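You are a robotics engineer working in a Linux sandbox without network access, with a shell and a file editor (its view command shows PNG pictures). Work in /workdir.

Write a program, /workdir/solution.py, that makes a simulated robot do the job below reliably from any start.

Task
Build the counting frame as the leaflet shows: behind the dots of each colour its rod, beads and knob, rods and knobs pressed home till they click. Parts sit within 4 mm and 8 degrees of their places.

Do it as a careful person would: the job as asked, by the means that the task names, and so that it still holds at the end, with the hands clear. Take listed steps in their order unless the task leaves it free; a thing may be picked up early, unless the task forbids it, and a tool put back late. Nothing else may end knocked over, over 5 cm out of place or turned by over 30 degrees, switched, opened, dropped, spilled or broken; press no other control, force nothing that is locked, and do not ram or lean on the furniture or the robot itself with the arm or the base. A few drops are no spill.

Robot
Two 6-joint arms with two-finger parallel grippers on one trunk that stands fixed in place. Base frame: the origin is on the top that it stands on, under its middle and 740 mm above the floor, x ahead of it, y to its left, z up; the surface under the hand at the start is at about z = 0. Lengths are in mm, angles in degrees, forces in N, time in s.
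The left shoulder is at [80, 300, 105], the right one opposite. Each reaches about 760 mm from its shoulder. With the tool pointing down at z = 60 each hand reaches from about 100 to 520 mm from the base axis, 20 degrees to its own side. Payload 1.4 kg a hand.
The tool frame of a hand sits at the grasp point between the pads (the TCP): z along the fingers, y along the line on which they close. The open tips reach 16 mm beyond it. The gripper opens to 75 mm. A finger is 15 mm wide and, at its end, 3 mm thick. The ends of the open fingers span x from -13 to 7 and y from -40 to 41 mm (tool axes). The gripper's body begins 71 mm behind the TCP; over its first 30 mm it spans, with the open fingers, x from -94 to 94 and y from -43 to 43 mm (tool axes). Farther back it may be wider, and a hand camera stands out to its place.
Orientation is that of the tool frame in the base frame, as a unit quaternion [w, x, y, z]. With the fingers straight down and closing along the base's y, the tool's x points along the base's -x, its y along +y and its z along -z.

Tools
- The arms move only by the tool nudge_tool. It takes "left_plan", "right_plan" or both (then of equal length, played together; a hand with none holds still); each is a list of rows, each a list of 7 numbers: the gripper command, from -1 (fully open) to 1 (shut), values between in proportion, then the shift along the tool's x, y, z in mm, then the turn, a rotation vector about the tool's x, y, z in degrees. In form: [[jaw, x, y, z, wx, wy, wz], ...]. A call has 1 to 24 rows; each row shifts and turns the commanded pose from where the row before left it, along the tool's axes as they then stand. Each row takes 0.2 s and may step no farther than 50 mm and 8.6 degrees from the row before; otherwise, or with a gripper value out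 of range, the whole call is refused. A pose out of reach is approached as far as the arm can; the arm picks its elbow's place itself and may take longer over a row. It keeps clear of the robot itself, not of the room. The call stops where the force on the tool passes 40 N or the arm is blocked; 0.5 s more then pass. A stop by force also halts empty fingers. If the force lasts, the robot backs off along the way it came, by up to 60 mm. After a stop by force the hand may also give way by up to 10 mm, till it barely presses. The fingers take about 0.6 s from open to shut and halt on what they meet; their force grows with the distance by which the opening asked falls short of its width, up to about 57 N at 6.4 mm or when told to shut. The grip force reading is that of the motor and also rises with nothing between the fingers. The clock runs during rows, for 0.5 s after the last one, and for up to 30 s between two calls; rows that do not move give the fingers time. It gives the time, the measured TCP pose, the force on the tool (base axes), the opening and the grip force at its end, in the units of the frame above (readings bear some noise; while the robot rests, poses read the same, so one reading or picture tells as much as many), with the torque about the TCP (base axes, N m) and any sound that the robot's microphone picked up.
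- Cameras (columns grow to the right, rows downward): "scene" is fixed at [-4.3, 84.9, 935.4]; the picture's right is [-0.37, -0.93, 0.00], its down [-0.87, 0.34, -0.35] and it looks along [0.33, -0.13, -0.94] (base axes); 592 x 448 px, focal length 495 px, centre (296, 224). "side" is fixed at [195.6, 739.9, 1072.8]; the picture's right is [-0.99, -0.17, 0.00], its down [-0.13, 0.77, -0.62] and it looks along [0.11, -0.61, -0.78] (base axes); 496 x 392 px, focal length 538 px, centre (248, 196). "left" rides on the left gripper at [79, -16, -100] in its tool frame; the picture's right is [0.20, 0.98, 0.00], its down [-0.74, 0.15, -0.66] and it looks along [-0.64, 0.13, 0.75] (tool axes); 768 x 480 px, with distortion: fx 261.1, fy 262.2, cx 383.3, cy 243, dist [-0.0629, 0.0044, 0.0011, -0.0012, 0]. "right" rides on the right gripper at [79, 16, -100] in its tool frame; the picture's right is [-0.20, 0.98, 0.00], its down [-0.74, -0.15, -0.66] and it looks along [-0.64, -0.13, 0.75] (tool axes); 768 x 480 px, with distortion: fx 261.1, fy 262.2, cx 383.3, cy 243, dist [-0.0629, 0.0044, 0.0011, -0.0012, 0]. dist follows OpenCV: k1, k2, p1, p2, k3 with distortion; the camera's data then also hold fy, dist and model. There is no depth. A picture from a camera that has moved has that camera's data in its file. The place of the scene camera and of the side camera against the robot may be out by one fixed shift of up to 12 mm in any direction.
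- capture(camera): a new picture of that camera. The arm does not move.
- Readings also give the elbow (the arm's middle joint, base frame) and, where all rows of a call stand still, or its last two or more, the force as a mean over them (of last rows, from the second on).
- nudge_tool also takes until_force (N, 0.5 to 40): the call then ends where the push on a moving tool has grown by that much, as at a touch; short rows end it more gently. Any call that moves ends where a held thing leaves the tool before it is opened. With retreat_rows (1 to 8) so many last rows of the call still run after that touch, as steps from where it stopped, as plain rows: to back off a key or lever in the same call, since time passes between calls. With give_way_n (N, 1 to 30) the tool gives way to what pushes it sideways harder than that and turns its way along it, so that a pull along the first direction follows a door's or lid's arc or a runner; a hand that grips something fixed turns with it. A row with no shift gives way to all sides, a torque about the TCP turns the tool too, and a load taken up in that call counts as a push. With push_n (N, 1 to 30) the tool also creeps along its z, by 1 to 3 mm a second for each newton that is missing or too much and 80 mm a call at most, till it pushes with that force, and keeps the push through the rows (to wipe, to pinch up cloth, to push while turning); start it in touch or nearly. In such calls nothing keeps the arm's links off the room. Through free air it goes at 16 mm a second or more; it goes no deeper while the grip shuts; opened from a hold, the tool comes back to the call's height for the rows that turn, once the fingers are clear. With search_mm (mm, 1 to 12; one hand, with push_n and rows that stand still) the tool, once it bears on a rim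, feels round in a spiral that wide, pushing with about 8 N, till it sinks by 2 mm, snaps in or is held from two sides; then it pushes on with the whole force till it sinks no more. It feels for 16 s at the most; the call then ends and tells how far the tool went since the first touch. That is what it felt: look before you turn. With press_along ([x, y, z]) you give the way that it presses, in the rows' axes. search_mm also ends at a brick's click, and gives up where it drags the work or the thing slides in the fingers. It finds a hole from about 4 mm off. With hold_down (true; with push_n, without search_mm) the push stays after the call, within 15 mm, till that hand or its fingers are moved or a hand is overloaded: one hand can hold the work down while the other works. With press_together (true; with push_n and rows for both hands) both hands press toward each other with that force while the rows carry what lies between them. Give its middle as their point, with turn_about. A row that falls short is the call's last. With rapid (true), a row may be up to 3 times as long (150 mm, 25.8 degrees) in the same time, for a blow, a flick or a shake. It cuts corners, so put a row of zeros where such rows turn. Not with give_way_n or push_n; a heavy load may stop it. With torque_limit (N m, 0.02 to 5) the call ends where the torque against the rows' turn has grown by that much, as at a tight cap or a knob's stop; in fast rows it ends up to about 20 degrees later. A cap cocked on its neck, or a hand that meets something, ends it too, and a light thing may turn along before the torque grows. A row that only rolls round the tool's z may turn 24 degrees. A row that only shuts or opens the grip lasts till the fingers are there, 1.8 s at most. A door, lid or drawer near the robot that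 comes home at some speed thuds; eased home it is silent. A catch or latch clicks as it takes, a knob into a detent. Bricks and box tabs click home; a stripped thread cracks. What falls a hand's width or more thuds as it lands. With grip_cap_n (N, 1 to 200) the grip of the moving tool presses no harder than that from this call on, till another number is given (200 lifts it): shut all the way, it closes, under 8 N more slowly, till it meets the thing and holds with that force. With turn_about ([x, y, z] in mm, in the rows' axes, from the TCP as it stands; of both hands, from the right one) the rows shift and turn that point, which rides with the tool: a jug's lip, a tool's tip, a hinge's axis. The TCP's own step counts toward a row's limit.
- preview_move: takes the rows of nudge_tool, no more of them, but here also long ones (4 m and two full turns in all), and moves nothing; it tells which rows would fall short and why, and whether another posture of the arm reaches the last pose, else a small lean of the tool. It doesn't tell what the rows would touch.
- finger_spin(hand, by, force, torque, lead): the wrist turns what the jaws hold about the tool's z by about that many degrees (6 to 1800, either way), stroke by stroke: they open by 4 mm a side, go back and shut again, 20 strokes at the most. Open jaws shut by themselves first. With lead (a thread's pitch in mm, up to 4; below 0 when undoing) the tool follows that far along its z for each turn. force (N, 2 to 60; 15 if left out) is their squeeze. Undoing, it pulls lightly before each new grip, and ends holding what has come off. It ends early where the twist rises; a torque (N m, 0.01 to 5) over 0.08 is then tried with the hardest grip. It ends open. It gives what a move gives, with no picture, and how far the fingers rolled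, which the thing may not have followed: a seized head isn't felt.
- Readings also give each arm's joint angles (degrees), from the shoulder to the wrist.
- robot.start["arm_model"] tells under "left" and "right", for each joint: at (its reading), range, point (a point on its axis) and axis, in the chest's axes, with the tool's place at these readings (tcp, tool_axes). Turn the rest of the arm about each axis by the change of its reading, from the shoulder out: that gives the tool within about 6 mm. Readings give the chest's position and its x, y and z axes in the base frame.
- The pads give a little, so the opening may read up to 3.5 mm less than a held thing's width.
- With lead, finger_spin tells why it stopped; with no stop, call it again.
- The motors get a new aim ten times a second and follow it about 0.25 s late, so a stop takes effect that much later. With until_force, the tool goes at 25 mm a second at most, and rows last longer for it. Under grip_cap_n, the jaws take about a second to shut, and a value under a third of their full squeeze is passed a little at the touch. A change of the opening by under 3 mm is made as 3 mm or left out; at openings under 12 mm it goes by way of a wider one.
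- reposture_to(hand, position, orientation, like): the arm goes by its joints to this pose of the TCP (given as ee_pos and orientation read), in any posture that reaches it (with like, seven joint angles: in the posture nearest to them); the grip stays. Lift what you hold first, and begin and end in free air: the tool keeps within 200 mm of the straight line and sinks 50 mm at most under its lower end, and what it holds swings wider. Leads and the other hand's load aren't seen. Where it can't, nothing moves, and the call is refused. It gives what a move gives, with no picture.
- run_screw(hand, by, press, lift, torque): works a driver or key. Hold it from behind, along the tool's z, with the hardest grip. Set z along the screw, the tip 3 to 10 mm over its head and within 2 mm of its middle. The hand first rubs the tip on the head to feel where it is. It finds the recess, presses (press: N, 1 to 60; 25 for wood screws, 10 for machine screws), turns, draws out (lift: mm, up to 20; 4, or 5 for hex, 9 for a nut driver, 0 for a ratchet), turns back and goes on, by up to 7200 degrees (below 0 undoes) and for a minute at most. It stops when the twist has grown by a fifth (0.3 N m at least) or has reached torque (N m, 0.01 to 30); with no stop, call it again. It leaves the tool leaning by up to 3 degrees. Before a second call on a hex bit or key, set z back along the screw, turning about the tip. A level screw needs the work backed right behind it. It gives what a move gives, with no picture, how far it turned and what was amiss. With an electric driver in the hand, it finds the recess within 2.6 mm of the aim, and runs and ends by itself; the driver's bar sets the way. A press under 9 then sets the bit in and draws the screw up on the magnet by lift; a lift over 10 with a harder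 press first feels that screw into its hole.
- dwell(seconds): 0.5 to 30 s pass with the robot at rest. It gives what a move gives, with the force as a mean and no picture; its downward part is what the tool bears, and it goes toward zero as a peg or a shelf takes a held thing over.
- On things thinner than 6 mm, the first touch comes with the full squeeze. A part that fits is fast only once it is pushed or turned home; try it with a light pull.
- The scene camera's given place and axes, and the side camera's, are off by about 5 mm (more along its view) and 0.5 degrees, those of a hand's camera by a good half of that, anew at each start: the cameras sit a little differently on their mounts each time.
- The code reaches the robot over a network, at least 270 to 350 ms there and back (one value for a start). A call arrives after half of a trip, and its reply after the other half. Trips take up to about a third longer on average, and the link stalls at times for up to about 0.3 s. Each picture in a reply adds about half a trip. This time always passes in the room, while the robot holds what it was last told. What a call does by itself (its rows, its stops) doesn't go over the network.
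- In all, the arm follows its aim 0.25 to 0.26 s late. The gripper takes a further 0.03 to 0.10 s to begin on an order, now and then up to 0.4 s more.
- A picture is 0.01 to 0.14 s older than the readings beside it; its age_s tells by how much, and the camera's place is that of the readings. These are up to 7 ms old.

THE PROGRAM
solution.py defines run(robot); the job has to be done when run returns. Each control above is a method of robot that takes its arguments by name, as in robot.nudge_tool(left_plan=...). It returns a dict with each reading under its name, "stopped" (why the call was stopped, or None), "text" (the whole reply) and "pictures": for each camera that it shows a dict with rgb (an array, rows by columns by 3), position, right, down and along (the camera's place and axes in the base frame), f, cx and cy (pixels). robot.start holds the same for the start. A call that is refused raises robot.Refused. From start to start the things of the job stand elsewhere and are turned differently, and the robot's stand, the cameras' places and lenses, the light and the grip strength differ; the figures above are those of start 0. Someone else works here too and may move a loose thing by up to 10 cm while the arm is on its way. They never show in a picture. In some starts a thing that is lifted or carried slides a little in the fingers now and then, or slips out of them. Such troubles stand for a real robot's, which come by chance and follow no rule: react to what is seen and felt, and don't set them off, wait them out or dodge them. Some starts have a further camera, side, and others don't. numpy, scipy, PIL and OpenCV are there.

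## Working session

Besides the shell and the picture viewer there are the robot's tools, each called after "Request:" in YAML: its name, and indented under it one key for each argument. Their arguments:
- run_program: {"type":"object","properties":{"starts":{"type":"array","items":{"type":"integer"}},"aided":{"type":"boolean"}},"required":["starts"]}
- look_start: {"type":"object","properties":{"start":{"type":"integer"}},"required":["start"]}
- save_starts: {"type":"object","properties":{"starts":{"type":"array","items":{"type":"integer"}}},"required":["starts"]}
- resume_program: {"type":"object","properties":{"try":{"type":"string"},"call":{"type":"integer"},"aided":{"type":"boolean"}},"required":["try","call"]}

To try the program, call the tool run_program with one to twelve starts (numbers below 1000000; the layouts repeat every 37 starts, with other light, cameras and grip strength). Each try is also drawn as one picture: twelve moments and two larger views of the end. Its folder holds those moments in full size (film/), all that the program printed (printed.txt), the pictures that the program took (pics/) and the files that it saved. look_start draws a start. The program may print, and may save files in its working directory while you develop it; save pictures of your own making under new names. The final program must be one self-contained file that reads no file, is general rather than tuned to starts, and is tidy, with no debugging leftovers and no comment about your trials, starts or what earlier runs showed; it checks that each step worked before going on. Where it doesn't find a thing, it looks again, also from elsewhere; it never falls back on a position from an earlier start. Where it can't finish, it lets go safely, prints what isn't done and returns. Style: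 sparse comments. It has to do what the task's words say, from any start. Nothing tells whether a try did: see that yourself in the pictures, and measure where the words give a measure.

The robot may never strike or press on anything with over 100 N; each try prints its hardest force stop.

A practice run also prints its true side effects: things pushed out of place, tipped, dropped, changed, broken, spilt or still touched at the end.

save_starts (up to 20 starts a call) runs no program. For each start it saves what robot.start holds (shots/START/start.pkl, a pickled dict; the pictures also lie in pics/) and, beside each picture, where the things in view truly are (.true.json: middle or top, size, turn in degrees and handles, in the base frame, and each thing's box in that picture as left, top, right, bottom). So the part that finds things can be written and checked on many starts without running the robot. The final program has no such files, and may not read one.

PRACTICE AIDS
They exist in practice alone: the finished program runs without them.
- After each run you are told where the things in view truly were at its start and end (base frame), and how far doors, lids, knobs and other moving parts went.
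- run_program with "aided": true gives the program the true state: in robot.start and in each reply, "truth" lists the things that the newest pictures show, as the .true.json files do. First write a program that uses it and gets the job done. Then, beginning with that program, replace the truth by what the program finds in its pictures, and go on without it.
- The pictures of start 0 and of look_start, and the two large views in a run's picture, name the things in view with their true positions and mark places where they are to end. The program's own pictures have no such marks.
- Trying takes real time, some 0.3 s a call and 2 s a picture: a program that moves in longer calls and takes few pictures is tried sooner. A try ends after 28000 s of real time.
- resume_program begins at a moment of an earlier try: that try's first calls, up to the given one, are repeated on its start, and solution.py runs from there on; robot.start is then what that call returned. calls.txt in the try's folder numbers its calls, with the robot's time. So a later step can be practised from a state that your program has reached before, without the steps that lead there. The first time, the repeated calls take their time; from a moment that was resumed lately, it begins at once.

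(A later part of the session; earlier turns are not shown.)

```bash
cd /workdir && cat p1_geom.py xd.py p3_arm.py
```

```text
import collections
import contextlib
import copy
import functools
import itertools

import cv2
import numpy as np
from scipy.ndimage import maximum_filter1d
from scipy.optimize import least_squares
from scipy.sparse.csgraph import dijkstra
from scipy.spatial.distance import cdist
from scipy.spatial.transform import Rotation

inv = np.linalg.inv
norm = np.linalg.norm
UP = np.array([0.0, 0.0, 1.0])
DOWNWARD = np.diag([-1.0, 1.0, -1.0])


# ---------------------------------------------------------------- geometry

def unit(v):
    return v / np.maximum(norm(v, axis=-1, keepdims=True), 1e-9)


def ramp(x, a, b):
    return np.clip((x - a) / (b - a), 0, 1)


def turn(axis, degrees):
    a = np.radians(degrees)
    R = np.zeros(np.shape(a) + (3, 3))
    i, j = (axis + 1) % 3, (axis + 2) % 3
    R[..., axis, axis] = 1
    R[..., i, i] = R[..., j, j] = np.cos(a)
    R[..., j, i] = np.sin(a)
    R[..., i, j] = -np.sin(a)
    return R


def rotation(vector):
    return Rotation.from_rotvec(vector, degrees=True).as_matrix()


def rotvec(R):
    return Rotation.from_matrix(R).as_rotvec(degrees=True)


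def pose(p, R=np.eye(3)):
    p = np.asarray(p, float)
    T = np.zeros(np.broadcast_shapes(p.shape[:-1], R.shape[:-2]) + (4, 4))
    T[..., :3, :3] = R
    T[..., :3, 3] = p
    T[..., 3, 3] = 1
    return T


def twist(T):
    return np.r_[T[:3, 3], rotvec(T[:3, :3])]


def apply(T, P):
    return np.asarray(P, float) @ T[:3, :3].T + T[:3, 3]


def shifted(T, by):
    return pose(T[..., :3, 3] + by, T[..., :3, :3])


def align(a, b):
    """The smallest rotation that takes direction a to direction b."""
    c = np.cross(a, b)
    return rotation(unit(c) * np.degrees(np.arctan2(norm(c), a @ b)))


def angle(a, b):
    return np.degrees(np.arctan2(norm(np.cross(a, b)), a @ b))


def heading(v):
    return np.degrees(np.arctan2(v[..., 1], v[..., 0]))


def box_gap(out):
    """Signed distance to a box, from how far a point lies beyond its faces."""
    return norm(np.maximum(out, 0), axis=-1) + np.minimum(out.max(-1), 0)


def attitude(yaw, tilt):
    """Tool axes with level jaws, the fingers tilted from straight down toward the yaw."""
    return turn(2, yaw) @ turn(1, -np.asarray(tilt, float)) @ DOWNWARD


class Kinematics:
    """Closed-form model of one arm. Joints: heading, shoulder, elbow, wrist pitch, wrist lean, roll."""
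    LOW = np.array([-145.0, -88, 37, -88, -88, -118])
    HIGH = np.array([145.0, 118, 175, 88, 88, 118])

    def __init__(self, model, chest):
        T, points = np.eye(4), []
        for at, to, p, axis in zip(model["at"], (0, 0, 0, 90, 90, 90, 0), model["point"], model["axis"]):
            points.append(apply(T, p) + chest)
            R = rotation(unit(np.array(axis, float)) * (to - at))
            T = T @ pose(p - R @ p, R)
        foot, shoulder, _, elbow, wrist, lean, roll = points
        self.shoulder = shoulder - [foot[0], shoulder[1], 0]
        self.foot = foot * [1, 1, 0]
        centre = np.array([roll[0], foot[1], lean[2]])
        self.links = np.array([elbow - shoulder, wrist - elbow, centre - wrist]) * [1, 0, 1]
        self.centre = DOWNWARD @ (centre - apply(T, model["tcp"]) - chest) * [1, 0, 1]

    def chain(self, q):
        """Tool pose, the places of shoulder, elbow, wrist and wrist centre, and the wrist's axes."""
        q = np.asarray(q, float)
        Z = turn(2, q[..., 0])
        points = [self.foot + Z @ self.shoulder]
        for link, pitch in zip(self.links, np.moveaxis(np.cumsum(q[..., 1:4], -1) - [0, 90, 180], -1, 0)):
            wrist = Z @ turn(1, pitch)
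            points.append(points[-1] + wrist @ link)
        R = wrist @ turn(0, q[..., 4]) @ turn(2, q[..., 5]) @ DOWNWARD
        return pose(points[-1] - R @ self.centre, R), np.stack(points, -2), wrist

    def forward(self, q):
        return self.chain(q)[0]

    def inverse(self, T):
        """Joints for a tool pose; nan where the arm is too short."""
        R = T[..., :3, :3]
        centre = T[..., :3, 3] + R @ self.centre - self.foot
        yaw = heading(centre)
        back = turn(2, -yaw)
        M = back @ R @ DOWNWARD
        pitch = np.degrees(np.arctan2(M[..., 0, 2], M[..., 2, 2]))
        lean = np.degrees(np.arcsin(np.clip(-M[..., 1, 2], -1, 1)))
        roll = np.degrees(np.arctan2(M[..., 1, 0], M[..., 1, 1]))
        w = (back @ centre[..., None])[..., 0] - turn(1, pitch) @ self.links[2] - self.shoulder
        a, b = norm(self.links[:2], axis=1)
        d = np.hypot(w[..., 0], w[..., 2])
        with np.errstate(invalid="ignore", divide="ignore"):
            upper = np.arctan2(w[..., 0], w[..., 2]) - np.arccos((a * a + d * d - b * b) / (2 * a * d))
            fore = upper + np.arccos((d * d - a * a - b * b) / (2 * a * b))
        rest = np.degrees(np.arctan2(self.links[:2, 0], self.links[:2, 2]))
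        q2, q23 = np.degrees(upper) - rest[0], np.degrees(fore) - rest[1] + 90
        return np.stack([yaw, q2, q23 - q2, pitch + 180 - q23, lean, roll], -1)

    def room(self, q):
        """Degrees to the nearest joint limit, or to where the wrist would pass over the arm's foot."""
        ahead = self.chain(q * [0, 1, 1, 1, 1, 1])[1][..., 3:, 0] - self.foot[0]
        return np.nan_to_num(np.concatenate([q - self.LOW, self.HIGH - q, (ahead - 45) / 3], -1), nan=-99).min(-1)

    def loads(self, q):
        """Gravity's torque on each joint (N m)."""
        T, P, wrist = self.chain(q)
        middles = np.concatenate([(P[..., :3, :] + P[..., 1:, :]) / 2, (T @ [-42, 0, -120, 1])[..., None, :3]], -2)
        weights = np.array([1.5, 1.0, 0.45, 0.9])[:, None] * UP * -0.0098
        out = np.zeros(np.shape(q))
        for j in range(4):
            moment = np.cross(middles[..., j:, :] - P[..., j, None, :], weights[j:]).sum(-2)
            out[..., j + 1] = (moment * wrist[..., int(j < 3)]).sum(-1)
        return out

    def jacobian(self, q, point):
        """Millimetres per degree of each joint, of a point given in the tool's frame."""
        q = q[..., None, :]
        return (self.forward(q + 0.01 * np.eye(6)) - self.forward(q))[..., :3, :] @ np.r_[point, 1] * 100
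import pickle  #DBG
np.set_printoptions(precision=1, suppress=True, linewidth=200)  #DBG
LOGS, CALLS = [], []  #DBG
def LOG(view, tag, what=None, **more):  #DBG
    LOGS.append(dict(tag=tag, time=CALLS[-1][0], png=cv2.imencode('.png', view.raw[..., ::-1])[1].tobytes(), T=view.T, focal=view.focal, middle=view.middle, dist=view.dist, truth=Spy.truth, held=getattr(view, 'note', None) and view.note['arm'].held and view.note['arm'].held.T, tool=getattr(view, 'note', {}).get('tool'), width=getattr(view, 'note', {}).get('width'), more=more, what=what and (what[0].kind, what[0].colour, what[1].T)))  #DBG
def extra(r):  #DBG
    return [l for l in r.get('text', '').split('\n') if l and not l.startswith(('stops so far', 'head pan', 'left_', 'right_', 'chest', 'time_s', 'left joints', 'right joints'))]  #DBG
def say(a, tag):  #DBG
    r = a.reply  #DBG
    print(tag, 'p', a.tool[:3, 3], 'F', r[a.side + '_force'], 'w', a.width, 'g', r[a.side + '_grasp_force'])  #DBG
OUT = open('debug.txt', 'a') if __name__ not in ('solution', '__main__', 'dbg') else None  #DBG
show = print  #DBG
def print(*a, **k):  #DBG
    show(*a, **k, file=OUT, flush=True)  #DBG
    if OUT and str(a[0]).startswith(('TROUBLE', 'Not done')): show(*[str(x)[:110] for x in a])  #DBG
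class Spy:  #DBG
    truth = None  #DBG
    def __init__(self, robot): self.r = robot  #DBG
    def __getattr__(self, k): return getattr(self.r, k)  #DBG
    def capture(self, **k):  #DBG
        r = self.r.capture(**k); Spy.truth = r.get('truth'); return r  #DBG


# ---------------------------------------------------------------- the arms

class Trouble(Exception):
    """A step did not work."""


class Arm:
    """One arm. Its methods take true poses and joints; the error model turns them into the motors' own."""
    PARK = np.array([0.0, -28, 74, 60, 0, 0])
    # Degrees by which friction holds each joint back: unloaded, and more for each N m.
    FRICTION = np.array([[0.23, 0.12, 0.1, 0.26, 0.33, 0.4], [0, 0.08, 0.08, 0.27, 1.0, 0]])
    STIFFNESS = np.array([80.0, 80, 80, 10, 10, 10])
    BACKLASH = np.array([0.12, 0, 0, 0, 0, 0])
    # Joint offsets (degrees), sag (degrees per N m), and the camera's turn about and shift against the TCP.
    USUAL = np.r_[np.zeros(6), 0, 0.1, 0.3, 0.4, 0.65, 0, np.zeros(6)]
    DOUBT = np.r_[[3.0] * 6, 1e-3, 0.08, 0.15, 0.3, 0.4, 1e-3, [0.35] * 3, [0.6] * 3]

    def __init__(self, robot, side):
        start = robot.start
        self.robot, self.side = robot, side
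        self.kin = Kinematics(start["arm_model"][side], np.array(start["chest position"], float))
        self.errors, self.stickiness = self.USUAL.copy(), np.ones(6)
        self.opening, self.clicked = 75.0, False
        # The held part as it lies in the hand, its pose there when it was taken, and the part where it stood.
        self.held, self.taken, self.source = None, None, None
        self.read, self.play = 0.0, np.zeros(6)
        self.take_readings(start)
        self.aim = self.read.copy()
        self.mount = inv(self.kin.forward(self.read)) @ View(start["pictures"][side]).T

    def take_readings(self, reply):
        quaternion = np.roll(reply[self.side + "_orientation"], -1)
        read = self.kin.inverse(pose(reply[self.side + "_ee_pos"], Rotation.from_quat(quaternion).as_matrix()))
        if np.isnan(read).any():
            read = np.delete(reply[self.side + "_joint angles"], 2) - [0, 0, 0, 0, 90, 0]
        self.read, self.play = read, np.clip(self.play + self.read - read, -self.BACKLASH, self.BACKLASH)
        self.width, self.reply = reply[self.side + "_grip_width"], reply
        self.listen(reply)
        CALLS.append((reply['time_s'], self.side, self.opening, self.width, reply[self.side + '_grasp_force'], reply[self.side + '_force'], reply[self.side + '_ee_pos'], extra(reply), read, reply[self.side + '_moment'], getattr(self, 'sent', None)))  #DBG
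        if extra(reply) and 'pictures' in reply and reply is not self.robot.start: print('   !!', reply['time_s'], extra(reply))  #DBG

    def listen(self, reply):
        self.clicked |= any("heard" in line and "snap" in line for line in reply.get("text", "").splitlines())

    def bend(self, q, errors=None):
        errors = self.errors if errors is None else errors
        return errors[:6] + errors[6:12] * self.kin.loads(q)

    def lens(self, errors=None):
        """The camera in the tool's frame."""
        errors = self.errors if errors is None else errors
        return pose(errors[15:], rotation(errors[12:15])) @ self.mount

    @property
    def joints(self):
        return self.read + self.play + self.bend(self.read)

    @property
    def tool(self):
        return self.kin.forward(self.joints)

    @property
    def load(self):
        """The held part, in the base frame."""
        return self.held.at(self.tool @ self.held.T)

    @property
    def gripping(self):
        return self.opening == 0 and 0.65 < self.width / (2 * self.held.radius) < 1.15

    def carrying(self, T):
        """The tool pose that puts the held part's lower end at this pose."""
        return T @ pose(self.held.below * UP) @ inv(self.held.T)

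    def friction(self, q):
        return self.stickiness * (self.FRICTION[0] + self.FRICTION[1] * abs(self.kin.loads(q)))

    def as_read(self, q):
        return q - self.bend(q - self.bend(q))

    def room(self, q):
        return self.kin.room(q - self.errors[:6])

    def link_balls(self, q):
        """Middles and radii of the balls that cover the arm above its hand."""
        _, P, wrist = self.kin.chain(q)
        shoulder, elbow, pitch, centre = np.moveaxis(P[..., None, :], -3, 0)
        s = np.linspace(0.1, 1, 7)[:, None]
        middles = [shoulder + s * (elbow - shoulder), elbow + s * (pitch - elbow),
                   centre + np.array([[0], [35], [68]]) * wrist[..., None, :, 0]]
        return np.concatenate(middles, -2), np.array([40.0] * 6 + [55, 58] + [48] * 6 + [40] * 3)

    def balls(self, q):
        hand = np.vstack([string([-45, 0, -80], [-45, 0, -170], 70, 50), [[0, 0, -20, 55], [95, 0, -112, 45]]])
        return np.vstack([np.column_stack(self.link_balls(q)), moved(self.kin.forward(q), hand), self.column()])

    def column(self):
        return string(self.kin.foot, self.kin.foot + 105 * UP, 55, 50)

    def column_gaps(self, read, hand):
        """The robot keeps a hand off its own column by its readings, and with a wide margin."""
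        column = inv(self.kin.forward(read)) @ np.c_[self.column()[:, :3], np.ones(len(self.column()))].T
        gaps = cdist(column[:, :3].transpose(0, 2, 1).reshape(-1, 3), hand[:, :3]).reshape(len(read), -1, len(hand))
        return gaps.min(1) - np.where(hand[:, 0] < 20, 73, 52)

    def hand(self, opening):
        return hand_balls(round(opening), tuple(self.mount[:3, 3]))

    def send(self, aims, **options):
        """Play these joint aims, one a row."""
        if not (self.kin.room(aims) > -9).all():
            raise Trouble("the %s arm cannot reach there" % self.side)
        jaw = float(np.clip(1 - self.opening / 37.5, -1, 1))
        aims = np.vstack([np.linspace(self.aim, aims[0], 2 + int(abs(aims[0] - self.aim).max() / 3))[1:-1], aims])
        for i in range(0, len(aims), 24):
            T = self.kin.forward(np.vstack([self.aim, aims[i:i + 24]]))
            steps = inv(T[:-1]) @ T[1:]
            rows = np.c_[np.full(len(steps), jaw), steps[:, :3, 3], rotvec(steps[:, :3, :3])]
            self.sent = aims[i:i + 24][-1].copy()  #DBG
            try:
                self.take_readings(self.robot.nudge_tool(**{self.side + "_plan": rows.tolist()}, **options))
            except self.robot.Refused as refusal:
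                self.reset_aim()
                raise Trouble("a move was refused: %s" % refusal)
            self.aim = aims[i:i + 24][-1].copy()
            if self.reply["stopped"]:
                self.aim = self.read.copy()
                raise Trouble("the %s arm was stopped: %s" % (self.side, self.reply["stopped"]))
            if "out of reach" in self.reply["text"]:
                self.reset_aim()
                raise Trouble("the %s arm fell short" % self.side)

    def reset_aim(self):
        self.aim = self.read.copy()
        with contextlib.suppress(self.robot.Refused):
            self.take_readings(self.robot.reposture_to(
                hand=self.side, position=list(self.reply[self.side + "_ee_pos"]),
                orientation=list(self.reply[self.side + "_orientation"]),
                like=list(self.reply[self.side + "_joint angles"])))

    def rows_along(self, path, speed):
        """Joints row by row, eased at both ends."""
        path = np.vstack([self.joints, path])
        if np.isnan(path).any():
            raise Trouble("the %s arm cannot reach there" % self.side)
        T = self.kin.forward(path)
        turned = norm(rotvec(T[:-1, :3, :3].transpose(0, 2, 1) @ T[1:, :3, :3]), axis=1)
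        lengths = np.max([norm(np.diff(T[:, :3, 3], axis=0), axis=1), 5.5 * turned,
                          5.5 * abs(np.diff(path, axis=0)).max(1)], 0)
        way = np.r_[0, np.cumsum(lengths + 1e-6)]
        steps = [min(1.5, speed)]
        while 2 * sum(steps) < way[-1]:
            steps.append(min(steps[-1] * 1.5 + 1, speed))
        marks = np.cumsum(steps + steps[::-1]) * way[-1] / (2 * sum(steps))
        return np.stack([np.interp(marks, way, joint) for joint in path.T], 1)

    def led(self, rows):
        """Aims for these rows, each joint led by as much as friction and backlash hold it back, and its last way."""
        rows, rest, aims = self.as_read(rows), self.read + self.play, []
        lags = self.friction(rows) + self.BACKLASH
        lead, way = np.clip(self.aim - rest, -lags[0], lags[0]), np.zeros(6)
        for q, following, lag in zip(rows, np.vstack([rows[1:], rows[-1]]), lags):
            going = abs(following - rest) > 0.06
            way = np.where(going, np.sign(following - rest), way)
            lead = np.where(going, way * lag, lead)
            rest = np.where(going, q, rest)
            aims.append(rest + lead)
        return np.array(aims), way

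    def follow(self, path, speed=30, free=True):
        """Go along a joint path. free: it ends in free air."""
        aims, way = self.led(self.rows_along(path, speed))
        self.send(aims)
        if free:
            self.reckon(way)

    def reckon(self, way):
        """In free air a joint trails its aim by its friction alone, which corrects the reckoning of both."""
        friction = self.friction(self.read)
        surplus = (self.aim - self.read - way * friction) * abs(way)
        lag = self.aim - self.read - surplus + 0.3 * np.clip(surplus, -1, 1)
        self.aim = self.read + np.clip(lag, -1.3 * friction - 0.05, 1.3 * friction + 0.05)
        self.stickiness = np.clip(self.stickiness + 0.15 * way * np.clip(surplus, -1, 1), 0.65, 1.5)

    def glide(self, goal, speed=6, free=True):
        """Go the straight way to a pose."""
        here = self.tool
        shift, spin = goal[:3, 3] - here[:3, 3], rotvec(goal[:3, :3] @ here[:3, :3].T)
        s = np.linspace(0, 1, 2 + int(max(norm(shift) / 8, norm(spin) / 3)))[1:, None]
        self.follow(self.kin.inverse(pose(here[:3, 3] + s * shift, rotation(s * spin) @ here[:3, :3])), speed, free)

    def inch(self, point, stops, free=False):
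        """Take this point of the tool through these places by the three stiff joints alone, which is more exact."""
        q, here, rows = self.joints, apply(self.tool, point), []
        for stop in stops:
            rows += list(np.linspace(here, stop, 2 + int(norm(stop - here) / 1.5))[1:]) + [stop]
            here = stop
        rows, path = np.array(rows), np.tile(q, (len(rows), 1))
        for _ in range(3):
            path[:, :3] += (rows - (self.kin.forward(path) @ np.r_[point, 1])[:, :3]) @ inv(self.kin.jacobian(q, point)[:3])
        aims, way = self.led(path)
        self.send(np.c_[aims[:, :3], np.tile(self.aim[3:], (len(path), 1))])
        if free:
            self.reckon(way * [1, 1, 1, 0, 0, 0])

    def lead_for(self, q, force, point):
        """Degrees by which the aim must lead each joint for the tool to push with this force at this point."""
        return self.kin.jacobian(q, point) @ force * 0.0573 * (57.3 / self.STIFFNESS + self.errors[6:12])

    def give(self):
        """Millimetres by which the aim must sink for each newton of downward push."""
        return self.lead_for(self.joints, UP, np.zeros(3)) @ self.kin.jacobian(self.joints, np.zeros(3))[:, 2]

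    def grip(self, opening, rows=5, **options):
        self.opening = opening
        with contextlib.suppress(Trouble):
            return self.send(np.tile(self.aim, (rows, 1)), **options)
        self.send(np.tile(self.aim, (rows, 1)), **options)

    def look(self):
        reply = self.robot.capture(camera=self.side)
        self.listen(reply)
        if 'heard' in reply.get('text', ''): print('   !! capture', extra(reply))  #DBG
        view = View(reply["pictures"][self.side])
        view.T = self.tool @ self.lens()
        view.note = dict(tool=self.tool, width=self.width, side=self.side, arm=self)  #DBG
        return view.hide([apply(self.tool, P) for P in hand_hulls(self.width)], 3)

    def find_fingers(self, views):
        """Correct the camera's place on the hand by where the open fingers show."""
        view = View(dict(self.robot.start["pictures"][self.side], rgb=np.mean([v.rgb for v in views], 0)))
        view.T = self.mount
        outline = functools.partial(finger_outline, self.width)
        start = view.best_of(outline, pose(lattice((12, 1.2), (12, 1.2), (8, 4))), 3)
        fit = view.fit(outline, np.eye(4), [3, 3, 4, 0.02, 0.02, 0.02], start, (5, 3, 2, 2))
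        if fit.share > 0.4:
            self.mount = inv(fit.X)


def fit_errors(arms, groups):
    """Fit the arms' error models to sightings (arm, joints read, fit), grouped by where the board stood."""
    shots = [(k, *shot) for k, group in enumerate(groups) for shot in group]
    guesses = [on_table(group[0][2].T) for group in groups]
    roots = [np.linalg.cholesky(inv(0.1 * inv(fit.information + 1e-3 * np.eye(6)) + np.diag([0.5] * 3 + [0.015] * 3))).T
             for *_, fit in shots]
    split = 18 * len(arms)

    def unpack(x):
        return ({arm: Arm.USUAL + Arm.DOUBT * e for arm, e in zip(arms, x[:split].reshape(-1, 18))},
                [guess @ flat(*b * [30, 30, 6]) for guess, b in zip(guesses, x[split:].reshape(-1, 3))])

    def misfit(x):
        (errors, boards), out = unpack(x), [x]
        for (k, arm, q, fit), root in zip(shots, roots):
            camera = arm.kin.forward(q + arm.bend(q, errors[arm])) @ arm.lens(errors[arm])
            out.append(root @ twist(inv(camera @ fit.X) @ boards[k]))
        return np.concatenate(out)

    x = least_squares(misfit, np.zeros(split + 3 * len(groups)), max_nfev=4).x
    x = least_squares(misfit, x, loss="cauchy", f_scale=2.5, max_nfev=6).x
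    errors, boards = unpack(x)
    for arm in arms:
        arm.errors = errors[arm]
    return boards[-1]
```

```bash
cd /workdir && cat p4_room.py xb.py t6.py
```

```text
# ---------------------------------------------------------------- the room

class Room:
    """What stands where, and ways for an arm between it all."""
    POLE = string([0, 0, 20], [-60, 0, 700], 50, 60)
    PACE = np.array([7.0, 7, 6, 4, 3.5, 2])

    def __init__(self, arms):
        self.arms, self.board = arms, None
        self.loose, self.fitted, self.trays, self.rack = [], [], [], np.zeros((0, 4))
        self.floor, self.back, self.left, self.right = 195.0, 450.0, 900.0, -430.0
        self.random = np.random.default_rng(0)

    def built(self, colour=None):
        """The parts that sit on the board, in the base frame."""
        return [part.at(self.board @ part.T) for part in self.fitted if colour in (None, part.colour)]

    def spots(self, part, besides=None):
        """The part at each free spot in the trays."""
        taken = np.vstack([self.rack[:, :2], [[0, 0]]] + [p.place[:2] for p in self.loose if p is not besides])
        places = [p for tray in self.trays for p in apply(tray, lattice((105, 35), (45, 45), (0, 1)))]
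        return [part.at(pose(p + (TRAY_FLOOR + part.below) * UP)) for p in places if norm(taken - p[:2], axis=1).min() > 58]

    def clearance(self, arm, q, opening, held=None, skip=(), low=False):
        """Least gap round the arm at each posture. low: the fingertips and the held part may go down to the work."""
        if len(q) > 100:
            return np.concatenate([self.clearance(arm, q[i:i + 100], opening, held, skip, low) for i in range(0, len(q), 100)])
        hand = arm.hand(opening)
        tips, bare = hand[:, 2] > -16, len(hand)
        if held is not None:
            hand = np.vstack([hand, held.balls()])
            tips = np.r_[tips, np.ones(len(hand) - len(tips), bool)]
        T, (links, radii), n = arm.kin.forward(q), arm.link_balls(q), len(hand)
        P = np.concatenate([hand[:, :3] @ T[:, :3, :3].transpose(0, 2, 1) + T[:, None, :3, 3], links], 1)
        x, y, z = np.moveaxis(P, -1, 0)

        def gap_to(balls, points):
            gaps = cdist(points.reshape(-1, 3), balls[:, :3]) - balls[:, 3]
            return gaps.min(1, initial=999).reshape(points.shape[:2])

        others = [other.balls(Arm.PARK if low else other.joints) + [0, 0, 0, 10] for other in self.arms if other is not arm]
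        parts = [part.balls() for part in self.loose if part not in skip]
        parts += [moved(self.board, part.balls()) for part in self.fitted if part not in skip]
        gap = np.min([gap_to(np.vstack([self.POLE] + others + parts), P), y - self.right,
                      np.maximum((self.back - x) * 0.85 + z * 0.53, np.minimum(z - 270, self.back + 150 - x))], 0)
        near = [gap[:, :n], arm.column_gaps(q - arm.errors[:6], hand), np.maximum(self.left - y, z - 90)[:, :n],
                norm(P[:, :n, None] - links[:, None, 1:7:2], axis=3).min(2) - 45]
        for tray in self.trays:
            rim = abs(box_gap(abs(apply(inv(tray), P[:, :n])[..., :2]) - TRAY_HALF + 14) - 14 + TRAY_WALL / 2) - TRAY_WALL / 2
            near.append(np.where(np.arange(n) < bare, box_gap(np.stack([rim, z[:, :n] - TRAY_TOP], -1)), 99))
        gap[:, :n] = np.min(near, 0)
        beneath = np.minimum(z[:, :n] - self.floor, gap_to(self.rack, P[:, :n]))
        if self.board is not None:
            beneath = np.minimum(beneath, box_gap(abs(apply(inv(self.board), P[:, :n])) - [*BASE_HALF, BASE_TOP]))
        gap[:, :n] = np.minimum(gap[:, :n], np.where(tips & low, 99, beneath))
        return (gap - np.r_[hand[:, 3], radii]).min(1)

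    def leg(self, a, b):
        return np.linspace(a, b, 2 + int(norm((b - a) * self.PACE) / 7))

    def waypoints(self, arm, ends):
        points = []
        for q in ends:
            T = arm.kin.forward(q)
            ways = unit(np.array([UP, -T[:3, 2], T[:3, 0] - T[:3, 2], T[:3, 0] * [1, 1, 0]]))
            points += list(arm.kin.inverse(shifted(T, np.vstack([ways * 45, ways * 95]))))
            points += [q - [0, lift, 0, 0, 0, 0] for lift in (8, 18, 35)]
        mix = self.random.uniform(-0.1, 1.1, (60, 1)).clip(0, 1)
        spread = self.random.uniform([-12, -50, -20, -15, -10, -10], [12, 0, 25, 15, 10, 10], (60, 6))
        points = np.array(points + [Arm.PARK] + list(ends[0] + mix * (ends[1] - ends[0]) + spread))
        return points[arm.room(points) > 2]

    def route(self, arm, goal, opening):
        """The cheapest way to a posture, as legs (joints, least gap); nearness to things costs much."""
        def gaps(q):
            return self.clearance(arm, q, opening, arm.held)

        ends = np.array([arm.joints, goal])
        least = min(4, gaps(ends).min() - 1.5)
        nodes = self.waypoints(arm, ends)
        nodes = np.vstack([ends, nodes[gaps(nodes) > max(least, 4)]])
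        cost = cdist(nodes * self.PACE, nodes * self.PACE) + 50
        tight = np.full(cost.shape, np.nan)
        for count in itertools.count():
            # Legs are checked only when a way would use them; unchecked ones grow dearer, so the search ends.
            total, before = dijkstra(cost * np.where(np.isnan(tight), 1.03 ** count, 1), indices=0, return_predecessors=True)
            if np.isinf(total[1]) or count > 400:
                raise Trouble("no free way for the %s arm" % arm.side)
            way = [1]
            while way[0]:
                way.insert(0, before[way[0]])
            legs = list(zip(way, way[1:]))
            fresh = [leg for leg in legs if np.isnan(tight[leg])]
            if not fresh:
                return [(nodes[j], tight[i, j]) for i, j in legs]
            for i, j in fresh:
                gap = gaps(self.leg(nodes[i], nodes[j]))
                tight[i, j] = tight[j, i] = gap.min()
                cost[i, j] += 0.3 * (np.maximum(24 - gap, 0) ** 2).sum() if gap.min() > least else np.inf
                cost[j, i] = cost[i, j]

    def travel(self, arm, goal):
        opening = arm.width if arm.held else max(arm.opening, arm.width)
        for q, gap in self.route(arm, goal, opening):
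            arm.follow(self.leg(arm.joints, q)[1:], np.clip(1.5 * gap, 10, 32))

    def burden(self, arm, poses, opening, held=None, skip=(), push=0):
        """How awkward each run of tool poses (runs by rows) is, with a push at its end; inf where it cannot be done."""
        q = arm.kin.inverse(poses)
        room, out = arm.room(q).min(1), np.full(len(q), np.inf)
        pushed = q[:, -1] + arm.lead_for(q[:, -1], -push * UP, np.zeros(3))
        room = np.minimum(room, arm.room(pushed) + 5)
        able = room > 2.5
        if able.any():
            gap = self.clearance(arm, q[able].reshape(-1, 6), opening, held, skip, True).reshape(able.sum(), -1).min(1)
            cramped = (arm.hand(0)[:, 3] - arm.column_gaps(arm.as_read(pushed[able]), arm.hand(0))).max(1)
            out[able] = (np.maximum(20 - gap, 0) ** 2 / 10 + np.maximum(13 - room[able], 0) ** 2 / 12 + np.maximum(cramped, 0)
                         + (abs(q[able, -1, 4:]) @ [0.04, 0.01]) + np.where(gap > 1, 0, np.inf))
        return out

    def lookouts(self, arm, points, reach, steep, level=False):
        """Free postures from which the hand's camera has these points well in view. level: as at work."""
        middle = np.mean(points, 0)
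        q = self.random.uniform([-30, -35, 40, 35, -55, -100], [30, 60, 130, 80, 55, 100], (40000, 6))
        q[:, 0] += heading(middle - arm.kin.foot)
        T = arm.kin.forward(q)
        cameras = T @ arm.lens()
        sights = (np.array(points)[:, None] - cameras[:, :3, 3])
        x, y, z = np.einsum("nji,pnj->ipn", cameras[:, :3, :3], sights)
        distance = norm(sights.mean(0), axis=1)
        good = (((abs(x) < 1.1 * z) & (y > -0.8 * z) & (y < 0.15 * z)).all(0) & (-sights.mean(0)[:, 2] > steep * distance)
                & (distance > reach[0]) & (distance < reach[1]) & (T[:, 2, 3] > self.floor + 30) & (arm.room(q) > 8))
        q = q[good & (abs(T[:, 2, 1]) < (0.2 if level else 0.7))][:200]
        return q[self.clearance(arm, q, 75, arm.held) > 20] if len(q) else q

    def varied(self, postures, count, besides=()):
        """Some of these postures, as unlike one another as may be."""
        chosen = list(besides) or list(postures[:1])
        while len(chosen) < min(count, len(postures)) + len(besides):
            chosen.append(postures[cdist(postures * self.PACE, np.array(chosen) * self.PACE).min(1).argmax()])
        return chosen[len(besides):]


_do = Job.do
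def do(self, step):
    if step.kind == "rod" and not getattr(step, 'tested', 0) and step.colour in ('blue', 'yellow'):
        step.tested = 1
        grasp = self.choose(step)
        print('== TEST', step.name)
        self.pick(grasp)
        self.park(grasp.arm)
        self.put_back(grasp.arm)
        self.park(grasp.arm)
    return _do(self, step)
Job.do = do
from dbg import *
from tr import truth,load,S
import sys,time
def mock(s):
    class R: start=load(s)
    J=Job(R);T=truth(s);b=[t for t in T if 'frame base' in t['name']][0];room=J.room;room.back=0
    J.set_board(flat(*b['centre'][:2],b['yaw']));c={t['name']:np.array(t['centre']) for t in T}
    if not('yellow rod' in c and 'green rod' in c or 'yellow rod' in c and 'red rod' in c): return None
    y=c['yellow rod'];d=(c['red rod']-y)/2 if 'red rod' in c else (c['green rod']-y)/3;d[2]=0
    L=[Part('rod',k,pose([*(y+d*i)[:2],9])) for i,k in enumerate(('yellow','blue','red','green'))]
    L+=[Part('bead',t['name'].split()[0],pose(t['centre'])) for t in T if 'bead' in t['name']]
    u=unit(d);w=np.cross(u,UP)
    for k,(i,j) in dict(yellow=(32,70),green=(32,137),blue=(112,70),red=(112,137)).items(): L.append(Part('knob',k,pose([*(y+u*i+w*j)[:2],19.6])))
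    v=View(R.start['pictures']['scene']);f=spot_board(v)
    if f: v.T=shifted(v.T,room.board[:3,3]-f.T[:3,3])
    room.right=spot_wall(v,room.board)
    if room.right<-790: room.right=0
    import io
    with contextlib.redirect_stdout(io.StringIO()): J.take_stock([(1,p) for p in L])
    fits=[spot_tray([v],np.mean([p.place for p in room.loose if (p.place[1]-room.board[1,3])*side>0],0)) for side in (1,-1)]
    room.trays=[on_table(f.T) for f in fits if f]
    for a in J.arms: a.read=Arm.PARK.copy()
    return J
if __name__=='__main__':
  for s in list(S)[int(sys.argv[1])::2]:
    J=mock(s)
    if not J: continue
    out=[];t0=time.time()
    for st in J.steps:
        try:
            o=J.choose(st);p=o.part
            if o.burden>22: out.append('%s%s:%s%d(%d)%s'%(st.colour[0],st.kind[0],o.arm.side[0],round(angle(o.R[:,2],-UP)),o.burden,('via%d'%o.rise) if o.via else ''))
        except Trouble as e:
            out.append(st.colour[0]+st.kind[0]+':NONE');p=[p for p in J.room.loose if p.name==st.name][0]
        J.room.loose.remove(p);J.room.fitted.append(st)
    print(s,len(J.room.trays),'%ds'%(time.time()-t0),*out)
```

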